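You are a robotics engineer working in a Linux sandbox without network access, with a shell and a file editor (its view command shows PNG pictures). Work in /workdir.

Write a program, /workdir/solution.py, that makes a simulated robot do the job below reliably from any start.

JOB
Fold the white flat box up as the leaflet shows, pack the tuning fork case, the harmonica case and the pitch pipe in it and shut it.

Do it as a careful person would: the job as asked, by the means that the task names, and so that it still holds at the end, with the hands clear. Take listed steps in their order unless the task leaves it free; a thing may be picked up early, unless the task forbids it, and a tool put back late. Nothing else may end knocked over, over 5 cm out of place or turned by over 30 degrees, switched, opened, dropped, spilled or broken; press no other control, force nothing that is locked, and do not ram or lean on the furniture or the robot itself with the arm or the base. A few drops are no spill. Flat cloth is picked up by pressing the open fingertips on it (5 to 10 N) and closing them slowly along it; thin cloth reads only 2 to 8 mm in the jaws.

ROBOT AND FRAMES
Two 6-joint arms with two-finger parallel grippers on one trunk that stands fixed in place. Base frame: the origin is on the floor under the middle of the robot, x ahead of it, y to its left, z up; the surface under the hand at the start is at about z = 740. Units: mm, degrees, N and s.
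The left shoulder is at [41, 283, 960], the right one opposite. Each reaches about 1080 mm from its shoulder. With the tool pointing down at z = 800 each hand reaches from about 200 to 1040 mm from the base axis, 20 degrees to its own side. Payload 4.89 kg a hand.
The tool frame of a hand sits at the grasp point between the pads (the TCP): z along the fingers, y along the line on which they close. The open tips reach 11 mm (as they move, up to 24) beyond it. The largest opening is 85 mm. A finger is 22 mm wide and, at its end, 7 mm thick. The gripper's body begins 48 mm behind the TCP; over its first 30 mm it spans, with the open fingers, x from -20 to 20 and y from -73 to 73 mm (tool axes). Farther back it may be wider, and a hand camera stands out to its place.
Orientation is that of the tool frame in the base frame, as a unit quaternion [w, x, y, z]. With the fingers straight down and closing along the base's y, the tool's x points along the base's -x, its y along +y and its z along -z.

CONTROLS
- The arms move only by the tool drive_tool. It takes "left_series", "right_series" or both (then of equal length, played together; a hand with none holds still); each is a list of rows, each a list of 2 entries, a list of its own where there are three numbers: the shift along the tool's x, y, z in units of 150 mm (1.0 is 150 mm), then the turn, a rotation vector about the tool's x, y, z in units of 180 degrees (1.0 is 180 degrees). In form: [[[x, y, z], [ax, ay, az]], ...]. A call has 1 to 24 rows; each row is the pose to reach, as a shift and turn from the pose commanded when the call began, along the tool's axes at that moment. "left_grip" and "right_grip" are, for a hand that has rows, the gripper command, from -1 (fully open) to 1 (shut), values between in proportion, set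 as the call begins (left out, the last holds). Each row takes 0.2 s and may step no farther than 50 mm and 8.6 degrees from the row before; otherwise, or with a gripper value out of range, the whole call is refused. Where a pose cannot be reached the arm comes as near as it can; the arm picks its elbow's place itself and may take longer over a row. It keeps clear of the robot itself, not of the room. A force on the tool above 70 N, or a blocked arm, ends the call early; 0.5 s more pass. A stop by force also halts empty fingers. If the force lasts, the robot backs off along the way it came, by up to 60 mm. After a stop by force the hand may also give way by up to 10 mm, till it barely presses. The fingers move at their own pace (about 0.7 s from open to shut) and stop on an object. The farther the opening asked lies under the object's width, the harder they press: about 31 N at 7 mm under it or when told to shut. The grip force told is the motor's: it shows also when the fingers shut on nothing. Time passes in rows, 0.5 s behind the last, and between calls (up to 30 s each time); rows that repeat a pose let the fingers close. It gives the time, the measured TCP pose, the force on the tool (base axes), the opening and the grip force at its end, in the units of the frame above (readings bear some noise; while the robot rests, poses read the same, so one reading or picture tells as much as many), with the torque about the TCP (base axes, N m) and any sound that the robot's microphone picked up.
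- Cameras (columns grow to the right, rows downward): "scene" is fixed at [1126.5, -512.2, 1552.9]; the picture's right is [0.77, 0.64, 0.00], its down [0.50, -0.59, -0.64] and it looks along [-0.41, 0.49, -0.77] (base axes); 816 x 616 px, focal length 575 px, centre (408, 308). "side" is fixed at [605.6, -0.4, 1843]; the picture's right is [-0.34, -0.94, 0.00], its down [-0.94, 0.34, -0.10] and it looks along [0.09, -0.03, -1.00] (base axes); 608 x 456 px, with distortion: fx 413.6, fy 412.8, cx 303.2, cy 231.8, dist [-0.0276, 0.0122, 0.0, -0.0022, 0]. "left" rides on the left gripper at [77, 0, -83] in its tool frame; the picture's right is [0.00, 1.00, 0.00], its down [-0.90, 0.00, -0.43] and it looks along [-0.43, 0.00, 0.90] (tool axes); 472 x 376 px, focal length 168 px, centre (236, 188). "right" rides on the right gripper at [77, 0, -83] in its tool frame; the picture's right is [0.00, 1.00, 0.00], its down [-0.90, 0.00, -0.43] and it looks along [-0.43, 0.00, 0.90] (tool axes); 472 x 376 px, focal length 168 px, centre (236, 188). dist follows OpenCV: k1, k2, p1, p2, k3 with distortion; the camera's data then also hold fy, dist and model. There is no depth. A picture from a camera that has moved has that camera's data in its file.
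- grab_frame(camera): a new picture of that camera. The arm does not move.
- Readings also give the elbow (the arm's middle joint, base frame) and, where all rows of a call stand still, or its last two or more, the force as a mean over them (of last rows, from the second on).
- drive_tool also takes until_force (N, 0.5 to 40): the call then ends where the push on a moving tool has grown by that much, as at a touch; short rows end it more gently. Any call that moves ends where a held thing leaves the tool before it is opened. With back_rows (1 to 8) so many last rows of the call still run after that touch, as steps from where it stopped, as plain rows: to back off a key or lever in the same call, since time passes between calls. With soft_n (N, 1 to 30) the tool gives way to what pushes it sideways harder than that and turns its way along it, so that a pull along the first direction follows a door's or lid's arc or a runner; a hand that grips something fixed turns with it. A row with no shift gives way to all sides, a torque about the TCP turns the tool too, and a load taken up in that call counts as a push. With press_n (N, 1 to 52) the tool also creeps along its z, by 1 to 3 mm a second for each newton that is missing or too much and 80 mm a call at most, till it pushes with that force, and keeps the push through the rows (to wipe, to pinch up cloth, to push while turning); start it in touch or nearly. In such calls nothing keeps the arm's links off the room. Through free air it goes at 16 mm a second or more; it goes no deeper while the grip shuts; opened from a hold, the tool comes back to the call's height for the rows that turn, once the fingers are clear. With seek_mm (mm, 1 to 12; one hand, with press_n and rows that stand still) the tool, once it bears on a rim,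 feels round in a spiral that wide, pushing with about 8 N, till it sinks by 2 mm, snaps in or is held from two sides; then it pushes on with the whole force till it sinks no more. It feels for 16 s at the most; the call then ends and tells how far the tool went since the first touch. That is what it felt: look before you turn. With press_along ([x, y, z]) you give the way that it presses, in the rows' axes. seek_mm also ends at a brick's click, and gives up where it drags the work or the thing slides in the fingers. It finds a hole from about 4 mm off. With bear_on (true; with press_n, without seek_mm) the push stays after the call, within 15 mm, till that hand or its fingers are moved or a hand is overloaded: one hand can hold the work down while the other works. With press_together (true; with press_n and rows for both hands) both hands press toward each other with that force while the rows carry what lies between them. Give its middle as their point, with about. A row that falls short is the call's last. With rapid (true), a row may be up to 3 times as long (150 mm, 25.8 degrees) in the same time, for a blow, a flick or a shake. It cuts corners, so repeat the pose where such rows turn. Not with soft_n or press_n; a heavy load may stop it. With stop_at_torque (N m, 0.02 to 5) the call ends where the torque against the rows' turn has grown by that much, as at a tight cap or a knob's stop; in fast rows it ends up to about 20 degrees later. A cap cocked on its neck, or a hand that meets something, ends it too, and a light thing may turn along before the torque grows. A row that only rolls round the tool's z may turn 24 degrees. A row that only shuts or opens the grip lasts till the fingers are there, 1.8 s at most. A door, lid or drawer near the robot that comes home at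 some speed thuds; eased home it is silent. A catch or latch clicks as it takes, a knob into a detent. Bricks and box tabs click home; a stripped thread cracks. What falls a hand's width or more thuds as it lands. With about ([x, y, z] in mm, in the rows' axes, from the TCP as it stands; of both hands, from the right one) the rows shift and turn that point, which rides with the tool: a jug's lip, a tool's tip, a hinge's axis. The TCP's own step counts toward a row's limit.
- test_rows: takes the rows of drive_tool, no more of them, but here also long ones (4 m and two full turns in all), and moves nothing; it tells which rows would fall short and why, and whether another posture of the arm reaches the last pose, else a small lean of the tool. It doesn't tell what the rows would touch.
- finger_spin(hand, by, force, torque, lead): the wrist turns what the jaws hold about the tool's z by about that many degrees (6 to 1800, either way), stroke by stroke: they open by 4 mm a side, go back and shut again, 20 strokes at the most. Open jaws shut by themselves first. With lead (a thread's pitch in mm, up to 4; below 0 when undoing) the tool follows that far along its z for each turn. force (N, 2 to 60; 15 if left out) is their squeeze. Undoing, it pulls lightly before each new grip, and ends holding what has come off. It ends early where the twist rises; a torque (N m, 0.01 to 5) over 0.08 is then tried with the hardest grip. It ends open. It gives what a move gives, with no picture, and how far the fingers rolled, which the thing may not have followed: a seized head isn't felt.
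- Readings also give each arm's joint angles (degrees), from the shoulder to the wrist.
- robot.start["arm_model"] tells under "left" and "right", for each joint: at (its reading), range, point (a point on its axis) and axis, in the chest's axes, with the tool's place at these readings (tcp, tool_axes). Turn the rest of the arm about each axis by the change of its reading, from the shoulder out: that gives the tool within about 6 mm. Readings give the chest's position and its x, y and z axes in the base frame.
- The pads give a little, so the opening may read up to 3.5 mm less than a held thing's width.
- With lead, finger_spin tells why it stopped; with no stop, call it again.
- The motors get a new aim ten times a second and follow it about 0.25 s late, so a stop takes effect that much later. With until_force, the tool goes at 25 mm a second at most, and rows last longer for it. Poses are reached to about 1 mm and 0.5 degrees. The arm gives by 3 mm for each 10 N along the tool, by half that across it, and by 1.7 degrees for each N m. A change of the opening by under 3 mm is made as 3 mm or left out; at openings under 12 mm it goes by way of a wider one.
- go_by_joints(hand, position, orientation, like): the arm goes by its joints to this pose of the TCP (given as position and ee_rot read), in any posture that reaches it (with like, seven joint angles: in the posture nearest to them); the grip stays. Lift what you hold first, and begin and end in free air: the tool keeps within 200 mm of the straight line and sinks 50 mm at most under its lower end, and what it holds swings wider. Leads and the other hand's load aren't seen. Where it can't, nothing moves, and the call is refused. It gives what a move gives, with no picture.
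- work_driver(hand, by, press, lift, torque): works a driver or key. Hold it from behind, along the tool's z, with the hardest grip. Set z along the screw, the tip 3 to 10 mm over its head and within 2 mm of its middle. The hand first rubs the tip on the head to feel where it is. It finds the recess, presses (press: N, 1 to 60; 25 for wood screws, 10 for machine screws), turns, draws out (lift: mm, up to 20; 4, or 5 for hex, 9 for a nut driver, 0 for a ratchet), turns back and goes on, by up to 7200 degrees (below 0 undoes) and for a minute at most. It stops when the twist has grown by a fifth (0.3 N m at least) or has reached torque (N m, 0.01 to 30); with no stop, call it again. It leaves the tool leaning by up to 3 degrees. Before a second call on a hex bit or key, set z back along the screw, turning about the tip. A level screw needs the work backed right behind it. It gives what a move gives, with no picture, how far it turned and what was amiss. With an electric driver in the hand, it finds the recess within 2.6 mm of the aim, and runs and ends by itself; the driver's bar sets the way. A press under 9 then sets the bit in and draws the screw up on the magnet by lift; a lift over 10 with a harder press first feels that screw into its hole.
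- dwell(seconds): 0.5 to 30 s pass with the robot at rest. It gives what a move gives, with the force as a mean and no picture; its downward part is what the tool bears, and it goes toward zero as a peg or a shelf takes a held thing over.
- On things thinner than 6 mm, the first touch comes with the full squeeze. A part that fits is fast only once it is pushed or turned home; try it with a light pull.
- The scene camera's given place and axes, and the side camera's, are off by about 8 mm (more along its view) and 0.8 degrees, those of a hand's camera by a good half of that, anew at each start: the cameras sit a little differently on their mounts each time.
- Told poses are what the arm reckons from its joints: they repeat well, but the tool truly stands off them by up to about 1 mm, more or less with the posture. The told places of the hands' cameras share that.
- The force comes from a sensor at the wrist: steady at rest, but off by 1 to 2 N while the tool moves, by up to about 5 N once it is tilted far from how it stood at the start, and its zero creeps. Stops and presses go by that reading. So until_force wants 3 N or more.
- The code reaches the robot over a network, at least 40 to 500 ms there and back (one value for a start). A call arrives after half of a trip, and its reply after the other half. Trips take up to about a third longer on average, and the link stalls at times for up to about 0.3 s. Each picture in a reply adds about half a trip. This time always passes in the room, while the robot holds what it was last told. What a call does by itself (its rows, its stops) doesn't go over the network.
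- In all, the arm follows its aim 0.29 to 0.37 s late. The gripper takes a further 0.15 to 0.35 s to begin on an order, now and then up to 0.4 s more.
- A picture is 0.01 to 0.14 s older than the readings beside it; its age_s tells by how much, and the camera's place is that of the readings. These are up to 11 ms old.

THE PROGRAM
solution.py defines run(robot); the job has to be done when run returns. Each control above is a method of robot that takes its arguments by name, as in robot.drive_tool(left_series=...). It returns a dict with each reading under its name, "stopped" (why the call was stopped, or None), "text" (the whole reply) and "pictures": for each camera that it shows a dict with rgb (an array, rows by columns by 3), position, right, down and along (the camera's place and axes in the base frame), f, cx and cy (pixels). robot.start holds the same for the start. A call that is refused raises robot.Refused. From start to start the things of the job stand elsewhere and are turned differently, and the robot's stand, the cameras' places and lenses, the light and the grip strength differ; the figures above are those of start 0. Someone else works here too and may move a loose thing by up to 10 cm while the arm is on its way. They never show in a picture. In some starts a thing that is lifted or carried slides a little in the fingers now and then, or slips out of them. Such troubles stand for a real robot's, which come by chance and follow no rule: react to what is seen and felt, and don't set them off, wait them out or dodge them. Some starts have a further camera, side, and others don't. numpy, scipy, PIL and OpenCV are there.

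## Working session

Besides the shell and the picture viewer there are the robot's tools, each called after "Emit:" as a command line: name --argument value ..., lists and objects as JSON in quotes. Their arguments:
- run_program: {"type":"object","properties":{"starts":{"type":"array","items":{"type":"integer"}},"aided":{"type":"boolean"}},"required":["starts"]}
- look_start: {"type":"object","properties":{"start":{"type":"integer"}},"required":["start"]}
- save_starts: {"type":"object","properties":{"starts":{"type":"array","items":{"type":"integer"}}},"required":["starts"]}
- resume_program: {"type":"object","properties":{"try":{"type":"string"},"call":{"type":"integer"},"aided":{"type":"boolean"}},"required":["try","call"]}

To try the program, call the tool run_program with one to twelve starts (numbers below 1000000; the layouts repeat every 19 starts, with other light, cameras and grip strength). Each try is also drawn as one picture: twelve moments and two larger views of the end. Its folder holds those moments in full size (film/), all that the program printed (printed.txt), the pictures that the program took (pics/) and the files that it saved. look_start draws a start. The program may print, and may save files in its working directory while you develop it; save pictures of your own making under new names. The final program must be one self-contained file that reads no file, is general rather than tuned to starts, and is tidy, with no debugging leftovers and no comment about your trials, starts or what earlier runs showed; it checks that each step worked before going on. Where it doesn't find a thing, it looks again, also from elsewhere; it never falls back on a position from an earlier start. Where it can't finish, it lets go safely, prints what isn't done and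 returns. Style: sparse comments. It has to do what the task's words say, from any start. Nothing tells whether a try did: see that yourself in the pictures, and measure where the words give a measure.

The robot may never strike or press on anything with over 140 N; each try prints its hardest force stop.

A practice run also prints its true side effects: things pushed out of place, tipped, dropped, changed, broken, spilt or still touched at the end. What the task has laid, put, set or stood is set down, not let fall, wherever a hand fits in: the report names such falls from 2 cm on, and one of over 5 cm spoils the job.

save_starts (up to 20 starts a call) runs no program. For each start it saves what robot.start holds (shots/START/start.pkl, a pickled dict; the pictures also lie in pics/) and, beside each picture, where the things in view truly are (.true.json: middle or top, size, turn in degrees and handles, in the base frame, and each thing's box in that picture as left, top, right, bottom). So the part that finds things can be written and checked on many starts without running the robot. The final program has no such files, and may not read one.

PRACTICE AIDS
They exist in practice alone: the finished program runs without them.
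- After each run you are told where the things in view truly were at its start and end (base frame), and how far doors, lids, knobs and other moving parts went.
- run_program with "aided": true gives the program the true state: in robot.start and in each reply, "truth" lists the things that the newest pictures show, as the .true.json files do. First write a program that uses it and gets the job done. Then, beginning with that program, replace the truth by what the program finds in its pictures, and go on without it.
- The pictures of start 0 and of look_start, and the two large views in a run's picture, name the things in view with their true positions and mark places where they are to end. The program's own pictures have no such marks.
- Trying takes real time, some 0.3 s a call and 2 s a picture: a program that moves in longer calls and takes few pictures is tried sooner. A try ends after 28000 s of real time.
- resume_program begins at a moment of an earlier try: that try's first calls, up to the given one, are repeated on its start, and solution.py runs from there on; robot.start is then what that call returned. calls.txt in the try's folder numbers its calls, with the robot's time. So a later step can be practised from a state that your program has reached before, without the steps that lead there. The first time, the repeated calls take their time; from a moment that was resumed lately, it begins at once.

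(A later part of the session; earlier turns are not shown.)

```bash
cd /workdir; cat dev/mech.py
```

```text
DRY=False
HALF=1.4
class Failed(Exception): pass
ITEMS={'tuning fork case':(30,20,(-14,52),0),'harmonica case':(34,24,(-31,-26),0),'pitch pipe':(54,18,(54,2),-25)}
class Job:
    def __init__(s,robot):
        s.a=AidArms(robot); s.a.unsure=set(HANDS)
        for c in ('scene','left','right','side'):
            if 'white flat box' not in s.a.T: s.a.look(c)
        s.box=s.a.true_frame()
        s.F,s.L=('right','left') if s.box.side==1 else ('left','right')
    def relocate(s):
        if not DRY: s.box=s.a.true_frame()
    def st(s,tag,*h): s.a.st(tag,s.box,*h)
    def way(s,hand,pose,z=85):
        p,R=s.a.aim[hand]; top=TABLE+z+24
        return [(vec(*p[:2],max(p[2],top)),R),(vec(*pose[0][:2],max(pose[0][2],top)),pose[1]),pose]
    def drag(s,goal):
        a,b=s.a,s.box
        def poses(f,z): return {s.F:tip_pose(f.at(0,-40,z),f.hand(lean=(-8,-12))),s.L:tip_pose(f.at(20,230,z),f.hand(lean=(-8,12)))}
        a.move({h:s.way(h,p)[1:] for h,p in poses(b,6).items()},grip={s.F:0,s.L:0})
        a.move({h:[a.aim[h]]*6 for h in HANDS},press_n=12)
        z={h:a.aim[h][0][2]-p[0][2] for h,p in poses(b,0).items()}
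        fs=[Frame(b.o+(goal.o-b.o)*t,b.heading+(goal.heading-b.heading)*t,b.side) for t in np.linspace(0,1,7)[1:]]
        a.move({h:[poses(f,z[h])[h] for f in fs] for h in HANDS},step=8,press_n=12); s.box=goal; s.st('dragged',s.F,s.L)
        a.move({h:[a.shifted(h,UP*30)] for h in HANDS},step=15); s.relocate()
    def rise(s,z=85): s.a.move({h:s.way(h,s.a.aim[h],z)[:1] for h in HANDS})
    def station(s,poses,grip,z=85):
        s.rise(z); ways={}
        for h,p in poses.items():
            w=s.way(h,p,z); back=s.box.dir(0,-1 if h==s.F else 1)*45
            ways[h]=[(w[0][0]+back,w[0][1]),(w[1][0]+back,w[1][1]),w[1],w[2]]
        s.a.move(ways,grip=grip)
    def press(s,hand,force):
        s.a.go(hand,*[s.a.aim[hand]]*6,press_n=force,along=-UP,bear_on=True)
    def holding(s,hand,u,v,lean=22): return tip_pose(s.box.at(u,v,8),s.box.hand(lean=(0,-lean if hand==s.F else lean)))
    def fold(s,hand,name,hinge,d,L,hpose,N=18,top=178,first=None,curl=1.,below=10):
        a,b=s.a,s.box; holder=s.L if hand==s.F else s.F
        R=b.hand((-1,0) if abs(d@b.dir(1,0))>.5 else (0,-1 if hand==s.F else 1))
        start=lambda z: tip_pose(hinge-d*(L+6)+UP*z,R,0,d)
        arc=lambda r,al: d*r*(1-cos(al))+UP*r*sin(al)
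        s.station({holder:hpose,hand:start(4)},{holder:0,hand:0}); s.press(holder,40)
        a.go(hand,a.shifted(hand,-UP*7),step=2,until_force=4)
        low=a.aim[hand][0][2]; sink=1.5+max(0,-d[0])*N*.15
        a.go(hand,*[a.shifted(hand,-UP*sink)]*6,press_n=N,along=d)
        off=(a.pose(hand)[0]-start(0)[0])@d-6
        p0=a.aim[hand][0]; p0=vec(*p0[:2],low); r=first or L
        a.go(hand,*[(p0+arc(r,al),R) for al in (5,10,15,20,25,30,34,38,38,32,26,21,17)],press_n=N,along=d)
        if not DRY: hinge=hinge+d*off
        a.go(hand,a.shifted(hand,-d*8),start(10),start(3),step=10); a.angle(name); s.st('creased %.1f'%off,hand)
        a.go(hand,*[a.aim[hand]]*5,press_n=7,along=d)
        p0=a.aim[hand][0]; r=L*curl; a0=np.degrees(np.arcsin(10/r))
        a.go(hand,*[(p0+arc(r,al)-arc(r,a0),R) for al in np.linspace(a0,50,int(r/8)+2)[1:]],press_n=8,along=d)
        a.angle(name); s.st('lifted',hand)
        def P(al):
            if al<=90: q=-d*(L*cos(al)+HALF*sin(al))+UP*(HALF+L*sin(al)-HALF*cos(al)-below)
            else: r=L-below; q=-d*(r*cos(al)+HALF*sin(al))+UP*(HALF+r*sin(al)-HALF*cos(al))
            return tip_pose(hinge+q,R,0,d)
        a.go(hand,*[P(al) for al in np.linspace(58,top,13 if top>150 else 6)],P(top),P(top),step=20); s.st('top',hand)
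        a.go(hand,*[P(al) for al in np.linspace(top,65 if top>150 else 40,6)[1:]]); a.angle(name); s.st('rest',hand)
    def name(s,sg,part): return ('right ' if sg*s.box.side>0 else 'left ')+part
    def sides(s):
        for sg in (-1,1):
            b=s.box
            s.fold(s.F,s.name(sg,'side'),b.at(sg*96.5,-25),b.dir(-sg,0),48.2,s.holding(s.L,-sg*45,30,25)); s.relocate()
    def ears(s):
        a=s.a; W=50
        for end,hand,other in ((-1,s.F,s.L),(1,s.L,s.F)):
            for sg in (-1,1):
                b=s.box; R=b.hand((0,end)); hinge=b.at(sg*96.5,end*78.3,22)
                def P(al):
                    t=b.dir(-sg*sin(al),end*cos(al)); n=b.dir(sg*cos(al),end*sin(al))
                    return tip_pose(hinge+t*38+n*(HALF+4.5*abs(cos(al))+11*abs(sin(al)))+b.dir(sg,0)*(W/2+3.5),R,W)
                if sg<0: s.station({other:s.holding(other,0,-end*30),hand:P(-65)},{other:0,hand:W}); s.press(other,20)
                else: a.go(hand,*s.way(hand,P(-65),60),grip=W)
                name=s.name(sg,'front ear' if end<0 else 'back ear')
                sweep=[P(al) for al in np.linspace(-50,118,12)]
                if end<0 and s.EAR:
                    a.go(hand,*sweep,tip_pose(hinge+b.dir(-sg*16.5,-end*35),R,W))
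                    a.go(hand,a.aim[hand],grip=36); a.angle(name); s.st('ear',hand)
                    a.go(hand,P(118),P(95),P(75),(P(75)[0]+UP*42,R),step=20,grip=W)
                elif end<0:
                    a.go(hand,*sweep,P(118))
                    a.go(hand,P(95),P(70),(P(70)[0]+UP*42,R),step=20)
                else:
                    a.go(hand,*sweep,tip_pose(hinge+b.dir(-sg*2,-end*35),R,W))
                    a.go(hand,a.aim[hand],grip=0); s.st('w%.1f'%a.width(hand),hand)
                    a.go(hand,a.aim[hand],grip=24)
                    a.go(hand,a.shifted(hand,UP*42),step=15)
            s.relocate()
    def front(s):
        a,F=s.a,s.F
        for k in range(3):
            b=s.box
            s.fold(F,'front wall',b.at(0,-81.5),b.dir(0,1),102.1,s.holding(s.L,0,62,38),N=22,top=98,first=56,curl=.8,below=20)
            def H(fw,wt,out=0):
                e=lambda al: b.dir(0,-cos(al),sin(al))
                return b.at(0,-81.5,HALF)+48.2*e(fw)+(3+24.2+out)*e(fw+wt),b.hand(lean=(0,fw+wt-90))
            a.go(F,a.shifted(F,b.dir(0,-25,35)),H(42,10,70),grip=46)
            a.go(F,H(42,10),step=15); a.go(F,a.aim[F],grip=0); s.st('w%.1f'%a.width(F),F)
            if DRY or a.width(F)>1.5: break
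        else: raise Failed('front')
        a.go(F,H(41,35),H(40,65),H(36,97),step=10); s.st('bend w%.1f'%a.width(F),F)
        a.go(F,H(38,70),H(40,48),step=10)
        a.go(F,a.aim[F],grip=26); a.go(F,H(40,48,70)); a.angle('inner wall'); s.st('rest',F)
    def C(s,v,z,lean=0,u=0):
        """The closed fingertip's outer corner at (v, z)."""
        R=s.box.hand((0,-1),(0,lean)); return s.box.at(u,v,z)-R@vec(11,0,tip_reach(0)),R
    def roll(s):
        a,F,C=s.a,s.F,s.C
        a.go(F,C(-190,110),C(-180,73),grip=0)
        over=[(-84,69),(-72,57),(-68,50),(-59,50),(-52,48)]
        a.go(F,*[C(*q) for q in [(-140,73),(-107,77)]+over],step=7); s.st('over',F)
        for k in range(5):
            a.go(F,*[C(*q) for q in [(-70,58),(-84,69),(-90,71)]],step=7)
            a.go(F,*[C(*q) for q in over],step=6); s.st('over',F)
            a.go(F,C(-49,41),step=6); s.st('down',F)
            if a.force(F)[2]>14: continue
            a.go(F,C(-51,31,3),step=6); s.st('in',F)
            if a.force(F)[2]<18: break
        else: raise Failed('jam')
    def tuck(s):
        a,F,C=s.a,s.F,s.C
        a.go(F,C(-52,18,6),C(-54,5.5,6),step=6); s.press(s.L,52)
        a.go(F,C(-62,5,6),C(-68,5,6),C(-74,5.5,6),C(-79,6,6),step=3); s.st('tuck',F)
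        for v in (-82,-85,-88,-91):
            a.go(F,C(v,6,6),step=1.5); s.st('tuck',F)
            if 'click' in a.last['text'] or a.force(F)@s.box.dir(0,1)>28: break
        s.clicked='click' in a.last['text']
        a.go(F,C(-66,8,6),C(-62,62),step=15)
    def seat(s):
        a,F,C=s.a,s.F,s.C
        a.go(F,C(-84,62),C(-84,55))
        for f in (15,25,35,48):
            a.go(F,*[a.aim[F]]*6,press_n=f,along=-UP); s.st('seat',F)
            if DRY or s.clicked or 'click' in a.last['text']: break
        else: raise Failed('seat')
        a.go(F,C(-84,85)); a.angle('inner wall'); a.angle('wall top'); s.st('free',F); s.relocate()
    def wings(s):
        for sg in (-1,1):
            b=s.box
            s.fold(s.L,s.name(sg,'lid wing'),b.at(sg*92,225),b.dir(-sg,0),40,s.holding(s.F,-sg*40,170,20)); s.relocate()
        b=s.box
        s.fold(s.L,'lid flap',b.at(0,282.6),b.dir(0,-1),39.4,s.holding(s.F,0,150,20),top=s.FLAP); s.relocate()
    def park(s,hand): return vec(600,330 if hand=='left' else -330,960),Frame((0,0),0,1).hand()
    def pack(s):
        a=s.a; s.rise(); a.move({h:[s.park(h)] for h in HANDS})
        for name,(w,h,spot,turn) in ITEMS.items():
            a.look('scene'); s.relocate(); b=s.box
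            if name not in a.fresh: a.look('side')
            hand='left' if a.T[name]['centre'][1]>0 else 'right'
            def pick(z):
                t=a.T[name]; f=Frame(t['centre'],0 if name=='pitch pipe' else (t['yaw']+90)%180-90,1); return tip_pose(f.at(0,0,z),f.hand(),w)
            put=lambda z: tip_pose(b.at(*spot,7.8+z),b.hand((-cos(turn),-sin(turn))),w)
            for k in range(6):
                a.go(hand,*s.way(hand,pick(70),70)[:2],grip=w+26); was=pick(70)[0]; a.look(hand)
                if np.linalg.norm(pick(70)[0]-was)>3: continue
                a.go(hand,pick(5),step=20)
                a.go(hand,a.aim[hand],grip=w-8); s.st('got%.1f'%a.width(hand),hand)
                if (DRY or a.width(hand)>w-4) and a.go(hand,*s.way(hand,put(4),66),step=30): break
                a.look('scene')
            a.go(hand,put(-3),step=2,until_force=4)
            a.go(hand,a.aim[hand],grip=w+7)
            a.go(hand,a.shifted(hand,UP*80),s.park(hand),step=30)
        a.look('scene'); print({n:s.box.local(a.T[n]['centre']) for n in ITEMS})
    def lid_point(s,back,lid,r,out=0):
        """A point r along the lid and out from its outer face, and the lid's direction."""
        b=s.box; t=b.dir(0,cos(back+lid),sin(back+lid)); n=b.dir(0,sin(back+lid),-cos(back+lid))
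        return b.at(0,81.5+48.1*cos(back),HALF+48.1*sin(back))+t*r+n*out
    def raise_lid(s):
        a,F,L=s.a,s.F,s.L; s.relocate(); b=s.box
        def H(al,flap,out=0):
            R=b.hand(lean=(0,90-al-flap)); return s.lid_point(al,0,153)-R[:,2]*(tip_reach(3)+21+out),R
        wall=tip_pose(b.at(0,-78.1,18),b.hand(),10); rest=s.FLAP*.56-7
        s.station({F:wall,L:H(0,rest,35)},{F:30,L:42}); a.look(L); s.st('over',L); a.go(L,H(0,rest),step=15); a.look(L); s.st('round',L)
        a.move({h:[a.aim[h]] for h in HANDS},grip={F:0,L:0}); s.st('w%.1f %.1f'%(a.width(F),a.width(L)),F,L)
        a.go(L,*[H(al,rest-al*.42) for al in np.linspace(0,72,12)[1:]]); a.look('scene'); s.st('lid up',F,L)
        a.go(L,H(60,42),H(48,55),H(38,66)); a.look('scene'); s.st('down',L)
        a.go(L,a.aim[L],grip=30); a.go(L,H(38,66,45)); a.angle('back wall'); s.st('rest',L)
    def touch(s,point,normal,R,ys,width=0):
        corners=np.array([[x,y,tip_reach(width)] for x in (-11,11) for y in ys])@R.T
        corner=corners[np.argmin(corners@normal)]; across=s.box.dir(1,0)
        return point-corner+across*(corner@across),R
    def S(s,be,r):
        b=s.box
        return s.touch(s.lid_point(90,be,r,HALF),b.dir(0,cos(be),sin(be)),b.hand(lean=(0,25)),(-42.5*s.ysign(),-49.5*s.ysign()),85)
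    def ysign(s): return np.sign(s.box.hand()[:,1]@s.box.dir(0,1))
    def Q(s,v,z,lean):
        b=s.box; return s.touch(b.at(0,v,z),b.dir(0,-1),b.hand(lean=(0,-lean)),(-7,7))
    def turn_lid(s):
        a,F,L,b=s.a,s.F,s.L,s.box; Q=s.Q
        def K(v,z,lean=36,turn=0): return s.touch(b.at(0,v,z),b.dir(0,1),b.hand((-sin(turn),cos(turn)),(0,lean)),(-7,7) if turn else (0,))
        def arc(al,r=180,**k): return K(81.5+r*cos(al),r*sin(al),**k)
        a.go(L,K(320,170,20),K(310,19),grip=0)
        a.go(L,*[arc(al) for al in range(6,55,8)],step=20); a.look('scene'); s.st('54',L)
        R0,R1=a.aim[L][1],b.hand(lean=(0,25)); spin=Ro.from_matrix(R0.T@R1).as_rotvec()
        way=[]
        for t in np.linspace(0,1,7)[1:]:
            R=R0@Ro.from_rotvec(spin*t).as_matrix(); al,r=54+14*t,178
            way.append((b.at(0,81.5+r*cos(al)+9,r*sin(al)-4)-R[:,2]*tip_reach(0),R))
        a.go(L,*way,step=20); a.look('scene'); s.st('68',F,L)
        a.go(L,a.shifted(L,R1[:,2]*20),grip=85,step=4); a.look('scene'); s.st('open',F,L)
        a.go(L,s.S(2,110),s.S(10,98),s.S(18,88),step=15); a.look('scene'); s.st('18',F,L)
        a.go(F,a.aim[F],grip=26)
        a.go(F,a.shifted(F,UP*45),a.shifted(F,UP*45+b.dir(0,-70)))
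        a.go(F,Q(-110,60,60),Q(-95,38,60),Q(-84,38,60),grip=0)
        a.go(L,*[s.S(be,max(78,88-(be-18)*.4)) for be in range(24,73,6)],step=10); a.look('scene'); s.st('72',F,L)
    def shut(s):
        a,F,L,b=s.a,s.F,s.L,s.box; Q=s.Q
        def G(be,flap):
            p=b.local(s.lid_point(90,be,153)+b.dir(0,-sin(be+flap),cos(be+flap))*20+b.dir(0,cos(be+flap),sin(be+flap))*HALF)
            return Q(p[1],p[2],25)
        a.go(F,Q(-130,45,55),Q(-130,110,35),Q(-95,112,25),G(72,35)); a.look(F)
        a.go(F,*[G(72,f) for f in range(45,106,10)],step=5); a.look(F); s.st('pushed',F,L); a.look('scene')
        a.move({L:[s.S(be,r) for be,r in ((75,77.2),(79,76))],F:[G(75,105),G(78,104)]},step=3); a.look(F); s.st('78',F,L)
        a.go(F,Q(-84,64,25),Q(-90,95,25),step=10); a.look(F); s.st('in',F,L); a.look('scene')
        a.go(F,Q(-48,95,25),Q(-48,86,25)); a.go(F,Q(-48,46,25),step=3,until_force=14); s.st('home',F,L); a.look('scene')
        a.go(F,Q(-48,100,25),step=10); a.look('scene'); s.st('F off',L)
        a.go(L,a.shifted(L,b.dir(0,8,10)),a.shifted(L,b.dir(0,15,70)),step=10); a.look('scene'); a.angle('back wall'); s.st('free',L)
        a.move({h:[s.park(h)] for h in HANDS})
        for k in range(2):
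            s.a.last=a.robot.dwell(seconds=5); a.look('scene'); a.angle('lid'); a.angle('back wall'); s.st('later')

STAGES='drag sides ears front roll tuck seat wings pack raise_lid turn_lid shut'.split()
FROM,TO='drag','shut'
def run(robot):
    j=Job(robot); j.EAR,j.FLAP=1,115
    try:
        for n in STAGES[STAGES.index(FROM):STAGES.index(TO)+1]:
            print('==',n,j.a.calls)
            j.a.show=('front wall','wall top','inner wall','left side','right side','left front ear','right front ear') if n in('front','bend','roll','tuck','seat') else ('lid','back wall','lid flap','left lid wing','right lid wing','left back ear','right back ear') if n in ('wings','pack','raise_lid','turn_lid','shut') else ()
            if n=='drag':
                x,y={626:(630,-95),747:(657,-50),755:(680,-40),651:(612,50),616:(554,70),789:(675,55)}[int(j.a.T['white flat box']['centre'][0])]
                for k in range(3):
                    if np.hypot(*(j.box.o[:2]-(x,y)))>8 or abs(j.box.heading)>2: j.drag(Frame((x,y),0,j.box.side))
            else: getattr(j,n)()
    except Failed as e:
        print('FAIL',e); j.a.look()
```

Emit:
run_program --starts '[2,15,11,13,12,9]' --aided true

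```text
start 2: the program ran to its end; ended at 443 s after 207 calls; force stops 0; side effects: none; picture: runs/029_start2/film.png
truly, at the start (base frame, mm): white flat box middle [616.0, 74.0, 741.0], turned 179.0 degrees; tuning fork case middle [705.0, 345.0, 750.0], turned 167.0 degrees; white flat box inside top [616.0, 72.0, 743.0], turned 179.0 degrees; harmonica case middle [853.0, -453.0, 752.0], turned 176.0 degrees; pitch pipe middle [597.0, -407.0, 749.0], turned 2.0 degrees; white flat box lid flap middle [611.0, -229.0, 741.0], turned to 0.0 degrees (shut 90.0, open 0.0); white flat box lid middle [613.0, -133.0, 741.0], turned to 0.0 degrees (shut 90.0, open 0.0); white flat box left lid wing middle [723.0, -138.0, 741.0], turned to 0.0 degrees (shut 90.0, open 0.0); white flat box inner wall middle [618.0, 234.0, 741.0], turned to 0.0 degrees (shut 90.0, open 0.0); white flat box wall top middle [618.0, 207.0, 741.0], turned to -0.0 degrees (shut 90.0, open 0.0); white flat box right lid wing middle [502.0, -134.0, 741.0], turned to 0.0 degrees (shut 90.0, open 0.0); white flat box front wall middle [618.0, 179.0, 741.0], turned to -0.0 degrees (shut 90.0, open 0.0); white flat box left front ear middle [738.0, 179.0, 741.0], turned to -0.0 degrees (shut 90.0, open 0.0); white flat box back wall middle [614.0, -32.0, 741.0], turned to -0.0 degrees (shut 90.0, open 0.0); white flat box left back ear middle [735.0, -34.0, 741.0], turned to 0.0 degrees (shut 90.0, open 0.0); white flat box right front ear middle [497.0, 183.0, 741.0], turned to -0.0 degrees (shut 90.0, open 0.0)
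truly, at the end (base frame, mm): white flat box middle [564.0, 70.0, 741.0], turned -180.0 degrees; tuning fork case middle [551.0, 17.0, 753.0], turned -180.0 degrees; white flat box inside top [564.0, 69.0, 743.0], turned -180.0 degrees; harmonica case middle [534.0, 94.0, 755.0], turned -179.0 degrees; pitch pipe middle [620.0, 68.0, 752.0], turned 27.0 degrees; white flat box wall top middle [564.0, 149.0, 790.0], turned to 88.4 degrees (shut 90.0, open 0.0); white flat box front wall middle [564.0, 152.0, 766.0], turned to 89.4 degrees (shut 90.0, open 0.0); white flat box inner wall middle [564.0, 145.0, 766.0], turned to 90.8 degrees (shut 90.0, open 0.0); white flat box lid flap middle [565.0, -15.0, 948.0], turned to -1.7 degrees (shut 90.0, open 0.0); white flat box lid middle [565.0, -30.0, 853.0], turned to 50.8 degrees (shut 90.0, open 0.0); white flat box left side middle [661.0, 71.0, 766.0], turned to 89.9 degrees (shut 90.0, open 0.0); white flat box left lid wing middle [656.0, -11.0, 853.0], turned to 91.0 degrees (shut 90.0, open 0.0); white flat box right side middle [468.0, 70.0, 766.0], turned to 90.1 degrees (shut 90.0, open 0.0); white flat box right lid wing middle [473.0, -12.0, 853.0], turned to 90.9 degrees (shut 90.0, open 0.0); white flat box back wall middle [565.0, -27.0, 760.0], turned to 48.8 degrees (shut 90.0, open 0.0); white flat box left back ear middle [634.0, -8.0, 765.0], turned to 88.9 degrees (shut 90.0, open 0.0)
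truly, parts that move: white flat box lid flap turns from 90 (shut) to 0 (open) degrees: 0 at the start, -10.9 to 113.8 on the way, -1.7 at the end; white flat box lid turns from 90 (shut) to 0 (open) degrees: 0 at the start, -1 to 91.8 on the way, 50.8 at the end; white flat box left lid wing turns from 90 (shut) to 0 (open) degrees: 0 at the start, 0 to 172 on the way, 91 at the end; white flat box inner wall turns from 90 (shut) to 0 (open) degrees: 0 at the start, -0.7 to 108.5 on the way, 90.8 at the end; white flat box wall top turns from 90 (shut) to 0 (open) degrees: -0 at the start, -0 to 98.5 on the way, 88.4 at the end; white flat box right lid wing turns from 90 (shut) to 0 (open) degrees: 0 at the start, 0 to 172 on the way, 90.9 at the end; white flat box front wall turns from 90 (shut) to 0 (open) degrees: -0 at the start, -0 to 91 on the way, 89.4 at the end; white flat box left front ear turns from 90 (shut) to 0 (open) degrees: -0 at the start, -74.7 to 145.6 on the way, 89.6 at the end
  0.6 307.7  39.8] F[-0.2  0.8  0.6] | lbe~93 llw=92 lf=58 rbe~93 rlw=91 d[0. 0.] 0.0
w9.6 2.9  #161 t367 l[ -0.7 -77.9  42. ] F[-0.4  0.5  0. ] r[  0.6 307.8  40. ] F[-0.1  0.4  1.1] | lbe~93 llw=92 lf=57 rbe~93 rlw=91 d[-0.   0.6] -0.0
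lid up    #163 t370 l[ -0.8 -78.2  42. ] F[-0.3 -0.3 -0.2] r[  0.1 135.9 237.6] F[0.9 3.4 2.8] | lbe~93 llw=92 lid=12 lf=26 rbe~93 rlw=91 d[-0.6 -0.3] -0.3
down      #165 t372 r[  0.4 228.8 169.6] F[0.2 2.  1.7] | lbe~93 llw=92 lid=4 lf=66 rbe~93 rlw=91 d[ 0.4 -0.3] -0.3
  stale back wall
rest      #171 t376 r[  0.7 218.2 213.1] F[-0.2  0.2 -0.2] | lbe=93 llw=92 lid=-1 lf=58 rbe=93 rlw=91 d[0.4 0.7] -0.3
== turn_lid 171
54        #174 t386 r[ -0.  210.8 158.7] F[ 0.6  1.4 -0.5] | lbe=92 llw=92 lid=6 lf=58 rbe=93 rlw=91 d[0.4 0.7] -0.3
68        #176 t390 l[ -0.7 -78.   42. ] F[-0.8 -0.4 -0.1] r[  0.2 166.9 182.7] F[ 0.3  1.3 -0.1] | lbe=92 llw=92 lid=9 lf=58 rbe=93 rlw=91 d[0.4 0.7] -0.3
open      #178 t392 l[ -0.7 -78.   42. ] F[-0.8 -0.7 -0.2] r[  0.6 158.9 165. ] F[-0.5  1.6  0.4] | bw=76 lbe~92 llw=92 lid=9 lf=58 rbe=93 rlw=91 d[0.4 0.7] -0.3
18        #180 t395 l[ -0.7 -78.1  41.9] F[-0.8 -1.1 -0.3] r[ -0.4 105.3 122.9] F[-0.4  1.6  1.4] | bw=91 lbe=92 llw=92 lid=17 lf=58 rbe=93 rlw=91 d[0.4 0.7] -0.3
72        #185 t404 l[   0.  -109.2   43.7] F[ 0.8 -0.1  0.7] r[-0.9 50.6 66.7] F[-0.   2.1  1.6] | bw=91 lbe=92 llw=92 lid=70 lf=58 rbe=93 rlw=91 d[-0.6 -3.3] -0.3
== shut 185
pushed    #189 t410 l[  1.1 -83.7  96.5] F[ 0.5 -3.8  0.6] r[-0.9 51.  66.6] F[0.7 3.1 0.9] | bw=86 lbe=89 llw=92 lid=77 lf=85 rbe=89 rlw=91 d[-0.6 -0.3] -0.3
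78        #192 t413 l[  1.2 -86.9  83.5] F[ 0.  -6.3  7.6] r[-1.  51.1 62.4] F[-2.2  6.8 12.3] | bw=86 lbe=89 llw=91 lid=79 lf=85 rbe=89 rlw=91 d[-0.6  0.7] -0.3
in        #194 t416 l[   0.5 -106.4  114.4] F[ 0.  -0.4  0.2] r[-0.9 50.8 62.3] F[-1.7  5.6 12.4] | bw=86 lbe=89 llw=91 lid=79 lf=85 rbe=89 rlw=91 d[-0.6  0.7] -0.3
home      #197 t422 l[  0.4 -64.5  76.1] F[0.8 0.2 2.1] r[-1.1 49.8 57.1] F[0.4 1.1 0.3] | bw=87 lbe=89 llw=91 lid=92 lf=-11 rbe=89 rlw=91 d[-0.6  0.7] -0.3
F off     #200 t424 r[-1.1 49.8 57.3] F[0.4 0.9 0.9] | bw=87 lbe=89 llw=91 lid=82 lf=-6 rbe=89 rlw=91 d[-0.6  0.7] -0.3
free      #202 t427 r[ -0.2  64.8 127.5] F[-0.2  0.3 -0.1] | bw=86 lbe=89 llw=91 lid=77 lf=-4 rbe=89 rlw=91 d[-0.6  0.7] -0.3
later     #204 t436 | bw=49 lbe=89 llw=91 lid=51 lf=-2 rbe~89 rlw=91 d[-0.6  0.7] -0.3
later     #205 t442 | bw=49 lbe=89 llw=91 lid=51 lf=-2 rbe~89 rlw=91 d[-0.6  0.7] -0.3

start 15: the program ran to its end; ended at 432 s after 205 calls; force stops 0; side effects: none; picture: runs/029_start15/film.png
truly, at the start (base frame, mm): white flat box middle [747.0, -39.0, 741.0], turned 12.0 degrees; tuning fork case middle [679.0, 365.0, 750.0], turned 150.0 degrees; white flat box inside top [747.0, -38.0, 743.0], turned 12.0 degrees; harmonica case middle [703.0, -301.0, 752.0], turned -176.0 degrees; pitch pipe middle [877.0, -372.0, 749.0], turned -166.0 degrees; white flat box left front ear middle [652.0, -170.0, 741.0], turned to -0.0 degrees (shut 90.0, open 0.0); white flat box left lid wing middle [595.0, 142.0, 741.0], turned to 0.0 degrees (shut 90.0, open 0.0); white flat box left back ear middle [607.0, 38.0, 741.0], turned to 0.0 degrees (shut 90.0, open 0.0); white flat box lid middle [704.0, 162.0, 741.0], turned to 0.0 degrees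 (shut 90.0, open 0.0); white flat box left side middle [629.0, -65.0, 741.0], turned to 0.0 degrees (shut 90.0, open 0.0); white flat box inner wall middle [781.0, -196.0, 741.0], turned to 0.0 degrees (shut 90.0, open 0.0); white flat box lid flap middle [684.0, 256.0, 741.0], turned to 0.0 degrees (shut 90.0, open 0.0); white flat box wall top middle [775.0, -170.0, 741.0], turned to -0.0 degrees (shut 90.0, open 0.0); white flat box back wall middle [725.0, 64.0, 741.0], turned to -0.0 degrees (shut 90.0, open 0.0); white flat box front wall middle [769.0, -143.0, 741.0], turned to -0.0 degrees (shut 90.0, open 0.0); white flat box right lid wing middle [811.0, 188.0, 741.0], turned to 0.0 degrees (shut 90.0, open 0.0)
truly, at the end (base frame, mm): white flat box middle [674.0, -49.0, 741.0], turned 2.0 degrees; tuning fork case middle [660.0, 3.0, 753.0], turned -178.0 degrees; white flat box inside top [674.0, -47.0, 743.0], turned 2.0 degrees; harmonica case middle [643.0, -76.0, 755.0], turned -178.0 degrees; pitch pipe middle [728.0, -45.0, 752.0], turned 171.0 degrees; white flat box wall top middle [677.0, -128.0, 790.0], turned to 85.4 degrees (shut 90.0, open 0.0); white flat box front wall middle [677.0, -131.0, 766.0], turned to 89.4 degrees (shut 90.0, open 0.0); white flat box inner wall middle [677.0, -124.0, 766.0], turned to 93.7 degrees (shut 90.0, open 0.0); white flat box lid middle [671.0, 51.0, 853.0], turned to 50.8 degrees (shut 90.0, open 0.0); white flat box lid flap middle [671.0, 31.0, 947.0], turned to 12.6 degrees (shut 90.0, open 0.0); white flat box left lid wing middle [580.0, 29.0, 853.0], turned to 90.3 degrees (shut 90.0, open 0.0); white flat box left side middle [578.0, -52.0, 766.0], turned to 89.6 degrees (shut 90.0, open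 0.0); white flat box back wall middle [671.0, 48.0, 760.0], turned to 48.9 degrees (shut 90.0, open 0.0); white flat box right lid wing middle [763.0, 36.0, 853.0], turned to 90.4 degrees (shut 90.0, open 0.0); white flat box left back ear middle [602.0, 27.0, 766.0], turned to 89.1 degrees (shut 90.0, open 0.0); white flat box right back ear middle [741.0, 32.0, 766.0], turned to 88.5 degrees (shut 90.0, open 0.0)
truly, parts that move: white flat box left front ear turns from 90 (shut) to 0 (open) degrees: -0 at the start, -77.4 to 144.1 on the way, 89.6 at the end; white flat box left lid wing turns from 90 (shut) to 0 (open) degrees: 0 at the start, 0 to 172 on the way, 90.3 at the end; white flat box left back ear turns from 90 (shut) to 0 (open) degrees: 0 at the start, -77.4 to 172 on the way, 89.1 at the end; white flat box lid turns from 90 (shut) to 0 (open) degrees: 0 at the start, -0.8 to 91.4 on the way, 50.8 at the end; white flat box left side turns from 90 (shut) to 0 (open) degrees: 0 at the start, -0.1 to 160.9 on the way, 89.6 at the end; white flat box inner wall turns from 90 (shut) to 0 (open) degrees: 0 at the start, 0 to 107.9 on the way, 93.7 at the end; white flat box lid flap turns from 90 (shut) to 0 (open) degrees: 0 at the start, -0.1 to 113.1 on the way, 12.6 at the end; white flat box wall top turns from 90 (shut) to 0 (open) degrees: -0 at the start, -0 to 98.3 on the way, 85.4 at the end
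58 t359 l[  0.9 307.2  39.9] F[0.  0.2 0. ] | lbe~94 llw=91 lf=58 rbe~92 rlw=91 d[-0.  0.] -0.0
w9.7 3.1  #159 t361 r[  0.6 -78.8  42.6] F[0.3 0.3 1. ] l[  0.9 307.   39.9] F[0.1 0.2 1.2] | lbe~94 llw=91 lf=57 rbe~92 rlw=91 d[-0.  0.] -0.0
lid up    #161 t364 r[  0.7 -79.1  42.6] F[-0.3 -0.8  0.6] l[ -0.7 136.7 237.4] F[-0.2  1.  -1.8] | lbe~94 llw=91 lid=11 lf=26 rbe~92 rlw=91 d[-0.6 -0.6] 0.1
down      #163 t366 l[ -0.2 229.3 169.8] F[-0.4  0.  -1.3] | lbe~94 llw=91 lid=4 lf=65 rbe~92 rlw=91 d[-0.6  0.4] 0.1
  stale back wall
rest      #169 t369 l[ -0.  217.9 213.1] F[-0.4  0.4 -0.8] | lbe=94 llw=91 lid=-1 lf=57 rbe=92 rlw~91 d[0.4 0.4] 0.1
== turn_lid 169
54        #172 t378 l[ -0.2 211.4 158.6] F[ 1.   0.3 -0.8] | lbe=94 llw=91 lid=5 lf=57 rbe~92 rlw=91 d[ 0.4 -0.6] 0.1
68        #174 t382 r[  0.7 -79.   42.6] F[-0.2 -0.2  0.9] l[  0.4 167.6 183.5] F[-0.4  0.4 -0.9] | lbe=94 llw=91 lid=9 lf=57 rbe~92 rlw=91 d[ 0.4 -0.6] 0.1
open      #176 t384 r[  0.6 -79.1  42.6] F[-0.6 -0.9  0.8] l[  0.3 158.4 165.7] F[0.  0.9 0.3] | bw=76 lbe~94 llw=91 lid=9 lf=57 rbe~92 rlw=91 d[ 0.4 -0.6] 0.1
18        #178 t387 r[  0.5 -79.2  42.5] F[-2.1 -1.7  1.4] l[  0.5 105.5 122.8] F[-0.1  1.   0.8] | bw=91 lbe=94 llw=91 lid=16 lf=57 rbe=92 rlw=91 d[-0.6 -0.6] 0.1
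72        #183 t396 r[  -0.4 -109.2   44.4] F[-0.3 -1.5 -1.6] l[ 0.2 50.5 66.5] F[-0.7  1.3  1.2] | bw=91 lbe=93 llw=91 lid=70 lf=57 rbe=92 rlw=91 d[-0.7 -3.6] 0.1
== shut 183
pushed    #187 t401 r[  0.4 -84.1  95.7] F[-0.3 -3.8  0.5] l[-0.6 51.1 66.8] F[-0.   1.7 -0.1] | bw=86 lbe=89 llw=91 lid=77 lf=84 rbe=89 rlw=91 d[-0.6  0.4] 0.1
78        #190 t404 r[  0.9 -87.2  83. ] F[-0.2 -5.7  6.8] l[-0.3 51.2 62.6] F[-0.9  1.9 10.3] | bw=86 lbe=89 llw=91 lid=79 lf=83 rbe=89 rlw=91 d[-0.5  1.4] 0.1
in        #192 t406 r[  -0.2 -106.7  113.7] F[-0.2 -0.3 -0.4] l[-0.3 50.3 57.5] F[-0.3 -0.5  1.2] | bw=87 lbe=89 llw=91 lid=82 lf=57 rbe=89 rlw=91 d[-0.5  1.4] 0.1
home      #195 t412 r[  0.2 -64.4  76.8] F[ 1.  -1.   2.5] l[-0.2 50.3 57.2] F[-0.  -0.4  0. ] | bw=87 lbe=89 llw=90 lid=91 rbe=89 rlw=90 d[-0.5  1.4] 0.1
F off     #198 t414 l[-0.1 50.4 57.5] F[ 0.3 -0.   0.3] | bw=87 lbe=89 llw=90 lid=82 lf=9 rbe=89 rlw=90 d[-0.5  1.4] 0.1
free      #200 t417 l[ -0.2  64.9 126.9] F[-0.2 -0.5 -1.1] | bw=86 lbe=89 llw=90 lid=77 lf=9 rbe=89 rlw=90 d[-0.5  1.4] 0.1
later     #202 t426 | bw=49 lbe=89 llw=90 lid=51 lf=13 rbe=88 rlw=90 d[-0.5  1.4] 0.1
later     #203 t432 | bw=49 lbe=89 llw=90 lid=51 lf=13 rbe=88 rlw=90 d[-0.5  1.4] 0.1

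start 11: the program ran to its end; ended at 427 s after 213 calls; force stops 0; side effects: none; picture: runs/029_start11/film.png
truly, at the start (base frame, mm): white flat box middle [626.0, -86.0, 741.0], turned 7.0 degrees; tuning fork case middle [589.0, 314.0, 750.0], turned -156.0 degrees; white flat box inside top [625.0, -84.0, 743.0], turned 7.0 degrees; harmonica case middle [631.0, -410.0, 752.0], turned -2.0 degrees; pitch pipe middle [814.0, -390.0, 749.0], turned -133.0 degrees; white flat box lid middle [602.0, 119.0, 741.0], turned to 0.0 degrees (shut 90.0, open 0.0); white flat box lid flap middle [591.0, 214.0, 741.0], turned to 0.0 degrees (shut 90.0, open 0.0); white flat box back wall middle [614.0, 19.0, 741.0], turned to -0.0 degrees (shut 90.0, open 0.0); white flat box left lid wing middle [492.0, 110.0, 741.0], turned to 0.0 degrees (shut 90.0, open 0.0); white flat box right lid wing middle [712.0, 135.0, 741.0], turned to 0.0 degrees (shut 90.0, open 0.0); white flat box left back ear middle [494.0, 5.0, 741.0], turned to 0.0 degrees (shut 90.0, open 0.0); white flat box right back ear middle [733.0, 32.0, 741.0], turned to 0.0 degrees (shut 90.0, open 0.0); white flat box inner wall middle [644.0, -245.0, 741.0], turned to 0.0 degrees (shut 90.0, open 0.0); white flat box wall top middle [641.0, -218.0, 741.0], turned to -0.0 degrees (shut 90.0, open 0.0); white flat box left side middle [506.0, -100.0, 741.0], turned to 0.0 degrees (shut 90.0, open 0.0); white flat box right side middle [745.0, -72.0, 741.0], turned to 0.0 degrees (shut 90.0, open 0.0)
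truly, at the end (base frame, mm): white flat box middle [637.0, -96.0, 742.0], turned 1.0 degrees; tuning fork case middle [622.0, -44.0, 753.0], turned -179.0 degrees; white flat box inside top [637.0, -95.0, 743.0], turned 1.0 degrees; harmonica case middle [607.0, -123.0, 755.0], turned 1.0 degrees; pitch pipe middle [691.0, -94.0, 752.0], turned -157.0 degrees; white flat box wall top middle [638.0, -175.0, 789.0], turned to 95.0 degrees (shut 90.0, open 0.0); white flat box front wall middle [638.0, -178.0, 766.0], turned to 89.4 degrees (shut 90.0, open 0.0); white flat box inner wall middle [638.0, -171.0, 765.0], turned to 84.1 degrees (shut 90.0, open 0.0); white flat box left side middle [541.0, -98.0, 766.0], turned to 90.3 degrees (shut 90.0, open 0.0); white flat box lid flap middle [635.0, -3.0, 940.0], turned to 57.4 degrees (shut 90.0, open 0.0); white flat box right side middle [733.0, -95.0, 766.0], turned to 90.0 degrees (shut 90.0, open 0.0); white flat box lid middle [635.0, 16.0, 853.0], turned to 44.4 degrees (shut 90.0, open 0.0); white flat box left lid wing middle [543.0, -5.0, 856.0], turned to 88.7 degrees (shut 90.0, open 0.0); white flat box right lid wing middle [727.0, -1.0, 856.0], turned to 90.2 degrees (shut 90.0, open 0.0); white flat box left back ear middle [566.0, -19.0, 765.0], turned to 89.4 degrees (shut 90.0, open 0.0); white flat box right back ear middle [705.0, -16.0, 765.0], turned to 89.1 degrees (shut 90.0, open 0.0)
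truly, parts that move: white flat box lid turns from 90 (shut) to 0 (open) degrees: 0 at the start, -0.8 to 79.8 on the way, 44.4 at the end; white flat box lid flap turns from 90 (shut) to 0 (open) degrees: 0 at the start, 0 to 113.5 on the way, 57.4 at the end; white flat box back wall turns from 90 (shut) to 0 (open) degrees: -0 at the start, -0.1 to 90.6 on the way, 85.7 at the end; white flat box left lid wing turns from 90 (shut) to 0 (open) degrees: 0 at the start, 0 to 170.1 on the way, 88.7 at the end; white flat box right lid wing turns from 90 (shut) to 0 (open) degrees: 0 at the start, 0 to 172 on the way, 90.2 at the end; white flat box left back ear turns from 90 (shut) to 0 (open) degrees: 0 at the start, -78.3 to 172 on the way, 89.4 at the end; white flat box right back ear turns from 90 (shut) to 0 (open) degrees: 0 at the start, -73.2 to 172 on the way, 89.1 at the end; white flat box inner wall turns from 90 (shut) to 0 (open) degrees: 0 at the start, 0 to 108.1 on the way, 84.1 at the end
e~92 rlw=91 d[0. 0.] 0.0
w9.6 2.8  #159 t356 r[  0.2 -77.7  42.9] F[ 0.5 -2.2  2.4] l[ -0.2 307.   40. ] F[-0.8 -2.   2. ] | lbe~93 llw=89 lf=58 rbe~92 rlw=91 d[0.  0.7] -0.0
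lid up    #161 t359 r[  0.2 -77.7  42.8] F[-0.2 -1.2  0.3] l[ -0.4 136.4 237. ] F[-0.4  2.7 -0.5] | lbe~93 llw=89 lid=11 lf=25 rbe~92 rlw=91 d[-0.3  0.4] -0.1
down      #163 t360 l[ -0.  229.1 170. ] F[-0.8  2.8  1. ] | lbe~93 llw=89 lid=4 lf=65 rbe~92 rlw=91 d[-0.3  0.4] -0.1
  stale back wall
rest      #169 t363 l[ -1.  218.  212.3] F[-0.3  2.  -0.8] | lbe=93 llw=89 lid=-1 lf=57 rbe=92 rlw=91 d[-0.3  0.4] -0.1
== turn_lid 169
54        #172 t373 l[  0.3 210.  157.9] F[-1.4 -3.2  0.8] | lbe=93 llw=89 lid=5 lf=57 rbe=92 rlw=91 d[-0.3  0.4] -0.1
68        #174 t376 r[  0.3 -77.5  42.9] F[ 0.9 -0.7  0.3] l[ -0.3 167.1 182.2] F[-1.  -1.9 -0.1] | lbe=93 llw=89 lid=9 lf=57 rbe=92 rlw=91 d[-0.3  0.4] -0.1
open      #176 t378 r[  0.2 -77.6  42.8] F[ 0.3 -1.1 -0.1] l[ -0.6 159.  164.8] F[-0.7 -2.   1.7] | bw=76 lbe=93 llw=89 lid=9 lf=57 rbe~92 rlw=91 d[-0.3  0.4] -0.1
18        #178 t381 r[  0.2 -77.7  42.8] F[-0.1 -2.4 -0.2] l[ -0.1 104.8 122.9] F[-1.  -0.4  2.8] | bw=91 lbe=93 llw=89 lid=17 lf=57 rbe=92 rlw=91 d[-0.3  0.4] -0.1
72        #183 t391 r[  -0.  -107.9   43.9] F[ 1.  -1.4  0.4] l[ 0.4 50.9 67.1] F[ 0.3 -0.6  2.6] | bw=91 lbe=93 llw=89 lid=70 lf=57 rbe=92 rlw=91 d[-0.3 -1.6] -0.1
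== shut 183
pushed    #187 t397 r[  0.2 -84.5  96.1] F[ 1.8 -3.3  0.5] l[ 0.2 51.  67.1] F[-1.  -0.5  2.7] | bw=86 lbe=89 llw=89 lid=77 lf=86 rbe=89 rlw=91 d[-0.3 -0.6] -0.1
78        #190 t400 r[  0.3 -87.1  83.4] F[ 0.8 -4.8  5.2] l[ 0.8 50.6 62.7] F[-3.8  2.8 12.5] | bw=86 lbe=89 llw=89 lid=79 lf=86 rbe=89 rlw=91 d[-0.3  0.4] -0.1
in        #192 t402 r[   0.2 -107.   114.2] F[ 1.3 -0.3  0.2] l[ 0.8 50.5 62.6] F[-3.4  2.3 12.8] | bw=86 lbe=89 llw=89 lid=79 lf=86 rbe=89 rlw=90 d[-0.3  0.4] -0.1
home      #195 t405 r[  0.7 -64.7 112. ] F[ 1.1 -1.7  3.9] l[ 1.1 50.7 62.3] F[-2.9 -1.1  3.5] | bw=86 lbe=89 llw=89 lid=79 lf=86 rbe=89 rlw=90 d[-0.3  0.4] -0.1
F off     #198 t407 l[ 1.8 50.7 61.6] F[-1.5 -2.7  2.5] | bw=86 lbe=89 llw=89 lid=80 lf=58 rbe=89 rlw=90 d[-0.3  0.4] -0.1
free      #200 t410 l[  0.8  65.6 131.6] F[-0.6 -2.4  1. ] | bw=86 lbe=89 llw=89 lid=77 lf=58 rbe=89 rlw=90 d[-0.3  0.4] -0.1
  stale back wall
later     #206 t418 | bw~86 lbe=89 llw=89 lid=44 lf=57 rbe=89 rlw=90 d[-0.3  0.4] -0.1
  stale back wall
later     #211 t426 | bw~86 lbe=89 llw=89 lid=44 lf=57 rbe=89 rlw=90 d[-0.3  0.4] -0.1

start 13: the program ran to its end; ended at 400 s after 205 calls; force stops 0; side effects: none; picture: runs/029_start13/film.png
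truly, at the start (base frame, mm): white flat box middle [755.0, -45.0, 741.0], turned 8.0 degrees; tuning fork case middle [769.0, 392.0, 750.0], turned -100.0 degrees; white flat box inside top [755.0, -43.0, 743.0], turned 8.0 degrees; harmonica case middle [716.0, -313.0, 752.0], turned -62.0 degrees; pitch pipe middle [832.0, -331.0, 749.0], turned -161.0 degrees; white flat box lid flap middle [712.0, 254.0, 741.0], turned to 0.0 degrees (shut 90.0, open 0.0); white flat box left lid wing middle [616.0, 146.0, 741.0], turned to 0.0 degrees (shut 90.0, open 0.0); white flat box lid middle [726.0, 159.0, 741.0], turned to 0.0 degrees (shut 90.0, open 0.0); white flat box left front ear middle [651.0, -169.0, 741.0], turned to -0.0 degrees (shut 90.0, open 0.0); white flat box right lid wing middle [834.0, 178.0, 741.0], turned to 0.0 degrees (shut 90.0, open 0.0); white flat box inner wall middle [778.0, -204.0, 741.0], turned to 0.0 degrees (shut 90.0, open 0.0); white flat box back wall middle [740.0, 60.0, 741.0], turned to -0.0 degrees (shut 90.0, open 0.0); white flat box left back ear middle [621.0, 42.0, 741.0], turned to 0.0 degrees (shut 90.0, open 0.0); white flat box wall top middle [774.0, -177.0, 741.0], turned to -0.0 degrees (shut 90.0, open 0.0); white flat box front wall middle [770.0, -150.0, 741.0], turned to -0.0 degrees (shut 90.0, open 0.0); white flat box left side middle [636.0, -62.0, 741.0], turned to 0.0 degrees (shut 90.0, open 0.0)
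truly, at the end (base frame, mm): white flat box middle [694.0, -42.0, 741.0], turned 2.0 degrees; tuning fork case middle [679.0, 10.0, 753.0], turned -178.0 degrees; white flat box inside top [694.0, -40.0, 743.0], turned 2.0 degrees; harmonica case middle [663.0, -69.0, 755.0], turned 2.0 degrees; pitch pipe middle [747.0, -37.0, 752.0], turned 176.0 degrees; white flat box wall top middle [697.0, -121.0, 790.0], turned to 86.8 degrees (shut 90.0, open 0.0); white flat box left lid wing middle [581.0, 58.0, 856.0], turned to -1.9 degrees (shut 90.0, open 0.0); white flat box front wall middle [697.0, -124.0, 766.0], turned to 89.4 degrees (shut 90.0, open 0.0); white flat box inner wall middle [696.0, -117.0, 766.0], turned to 92.3 degrees (shut 90.0, open 0.0); white flat box lid middle [691.0, 61.0, 853.0], turned to 49.6 degrees (shut 90.0, open 0.0); white flat box lid flap middle [692.0, 39.0, 945.0], turned to 26.3 degrees (shut 90.0, open 0.0); white flat box left side middle [597.0, -45.0, 766.0], turned to 89.0 degrees (shut 90.0, open 0.0); white flat box back wall middle [691.0, 56.0, 760.0], turned to 48.4 degrees (shut 90.0, open 0.0); white flat box right lid wing middle [784.0, 45.0, 854.0], turned to 90.1 degrees (shut 90.0, open 0.0); white flat box left back ear middle [622.0, 33.0, 766.0], turned to 92.4 degrees (shut 90.0, open 0.0); white flat box right back ear middle [762.0, 39.0, 766.0], turned to 88.6 degrees (shut 90.0, open 0.0)
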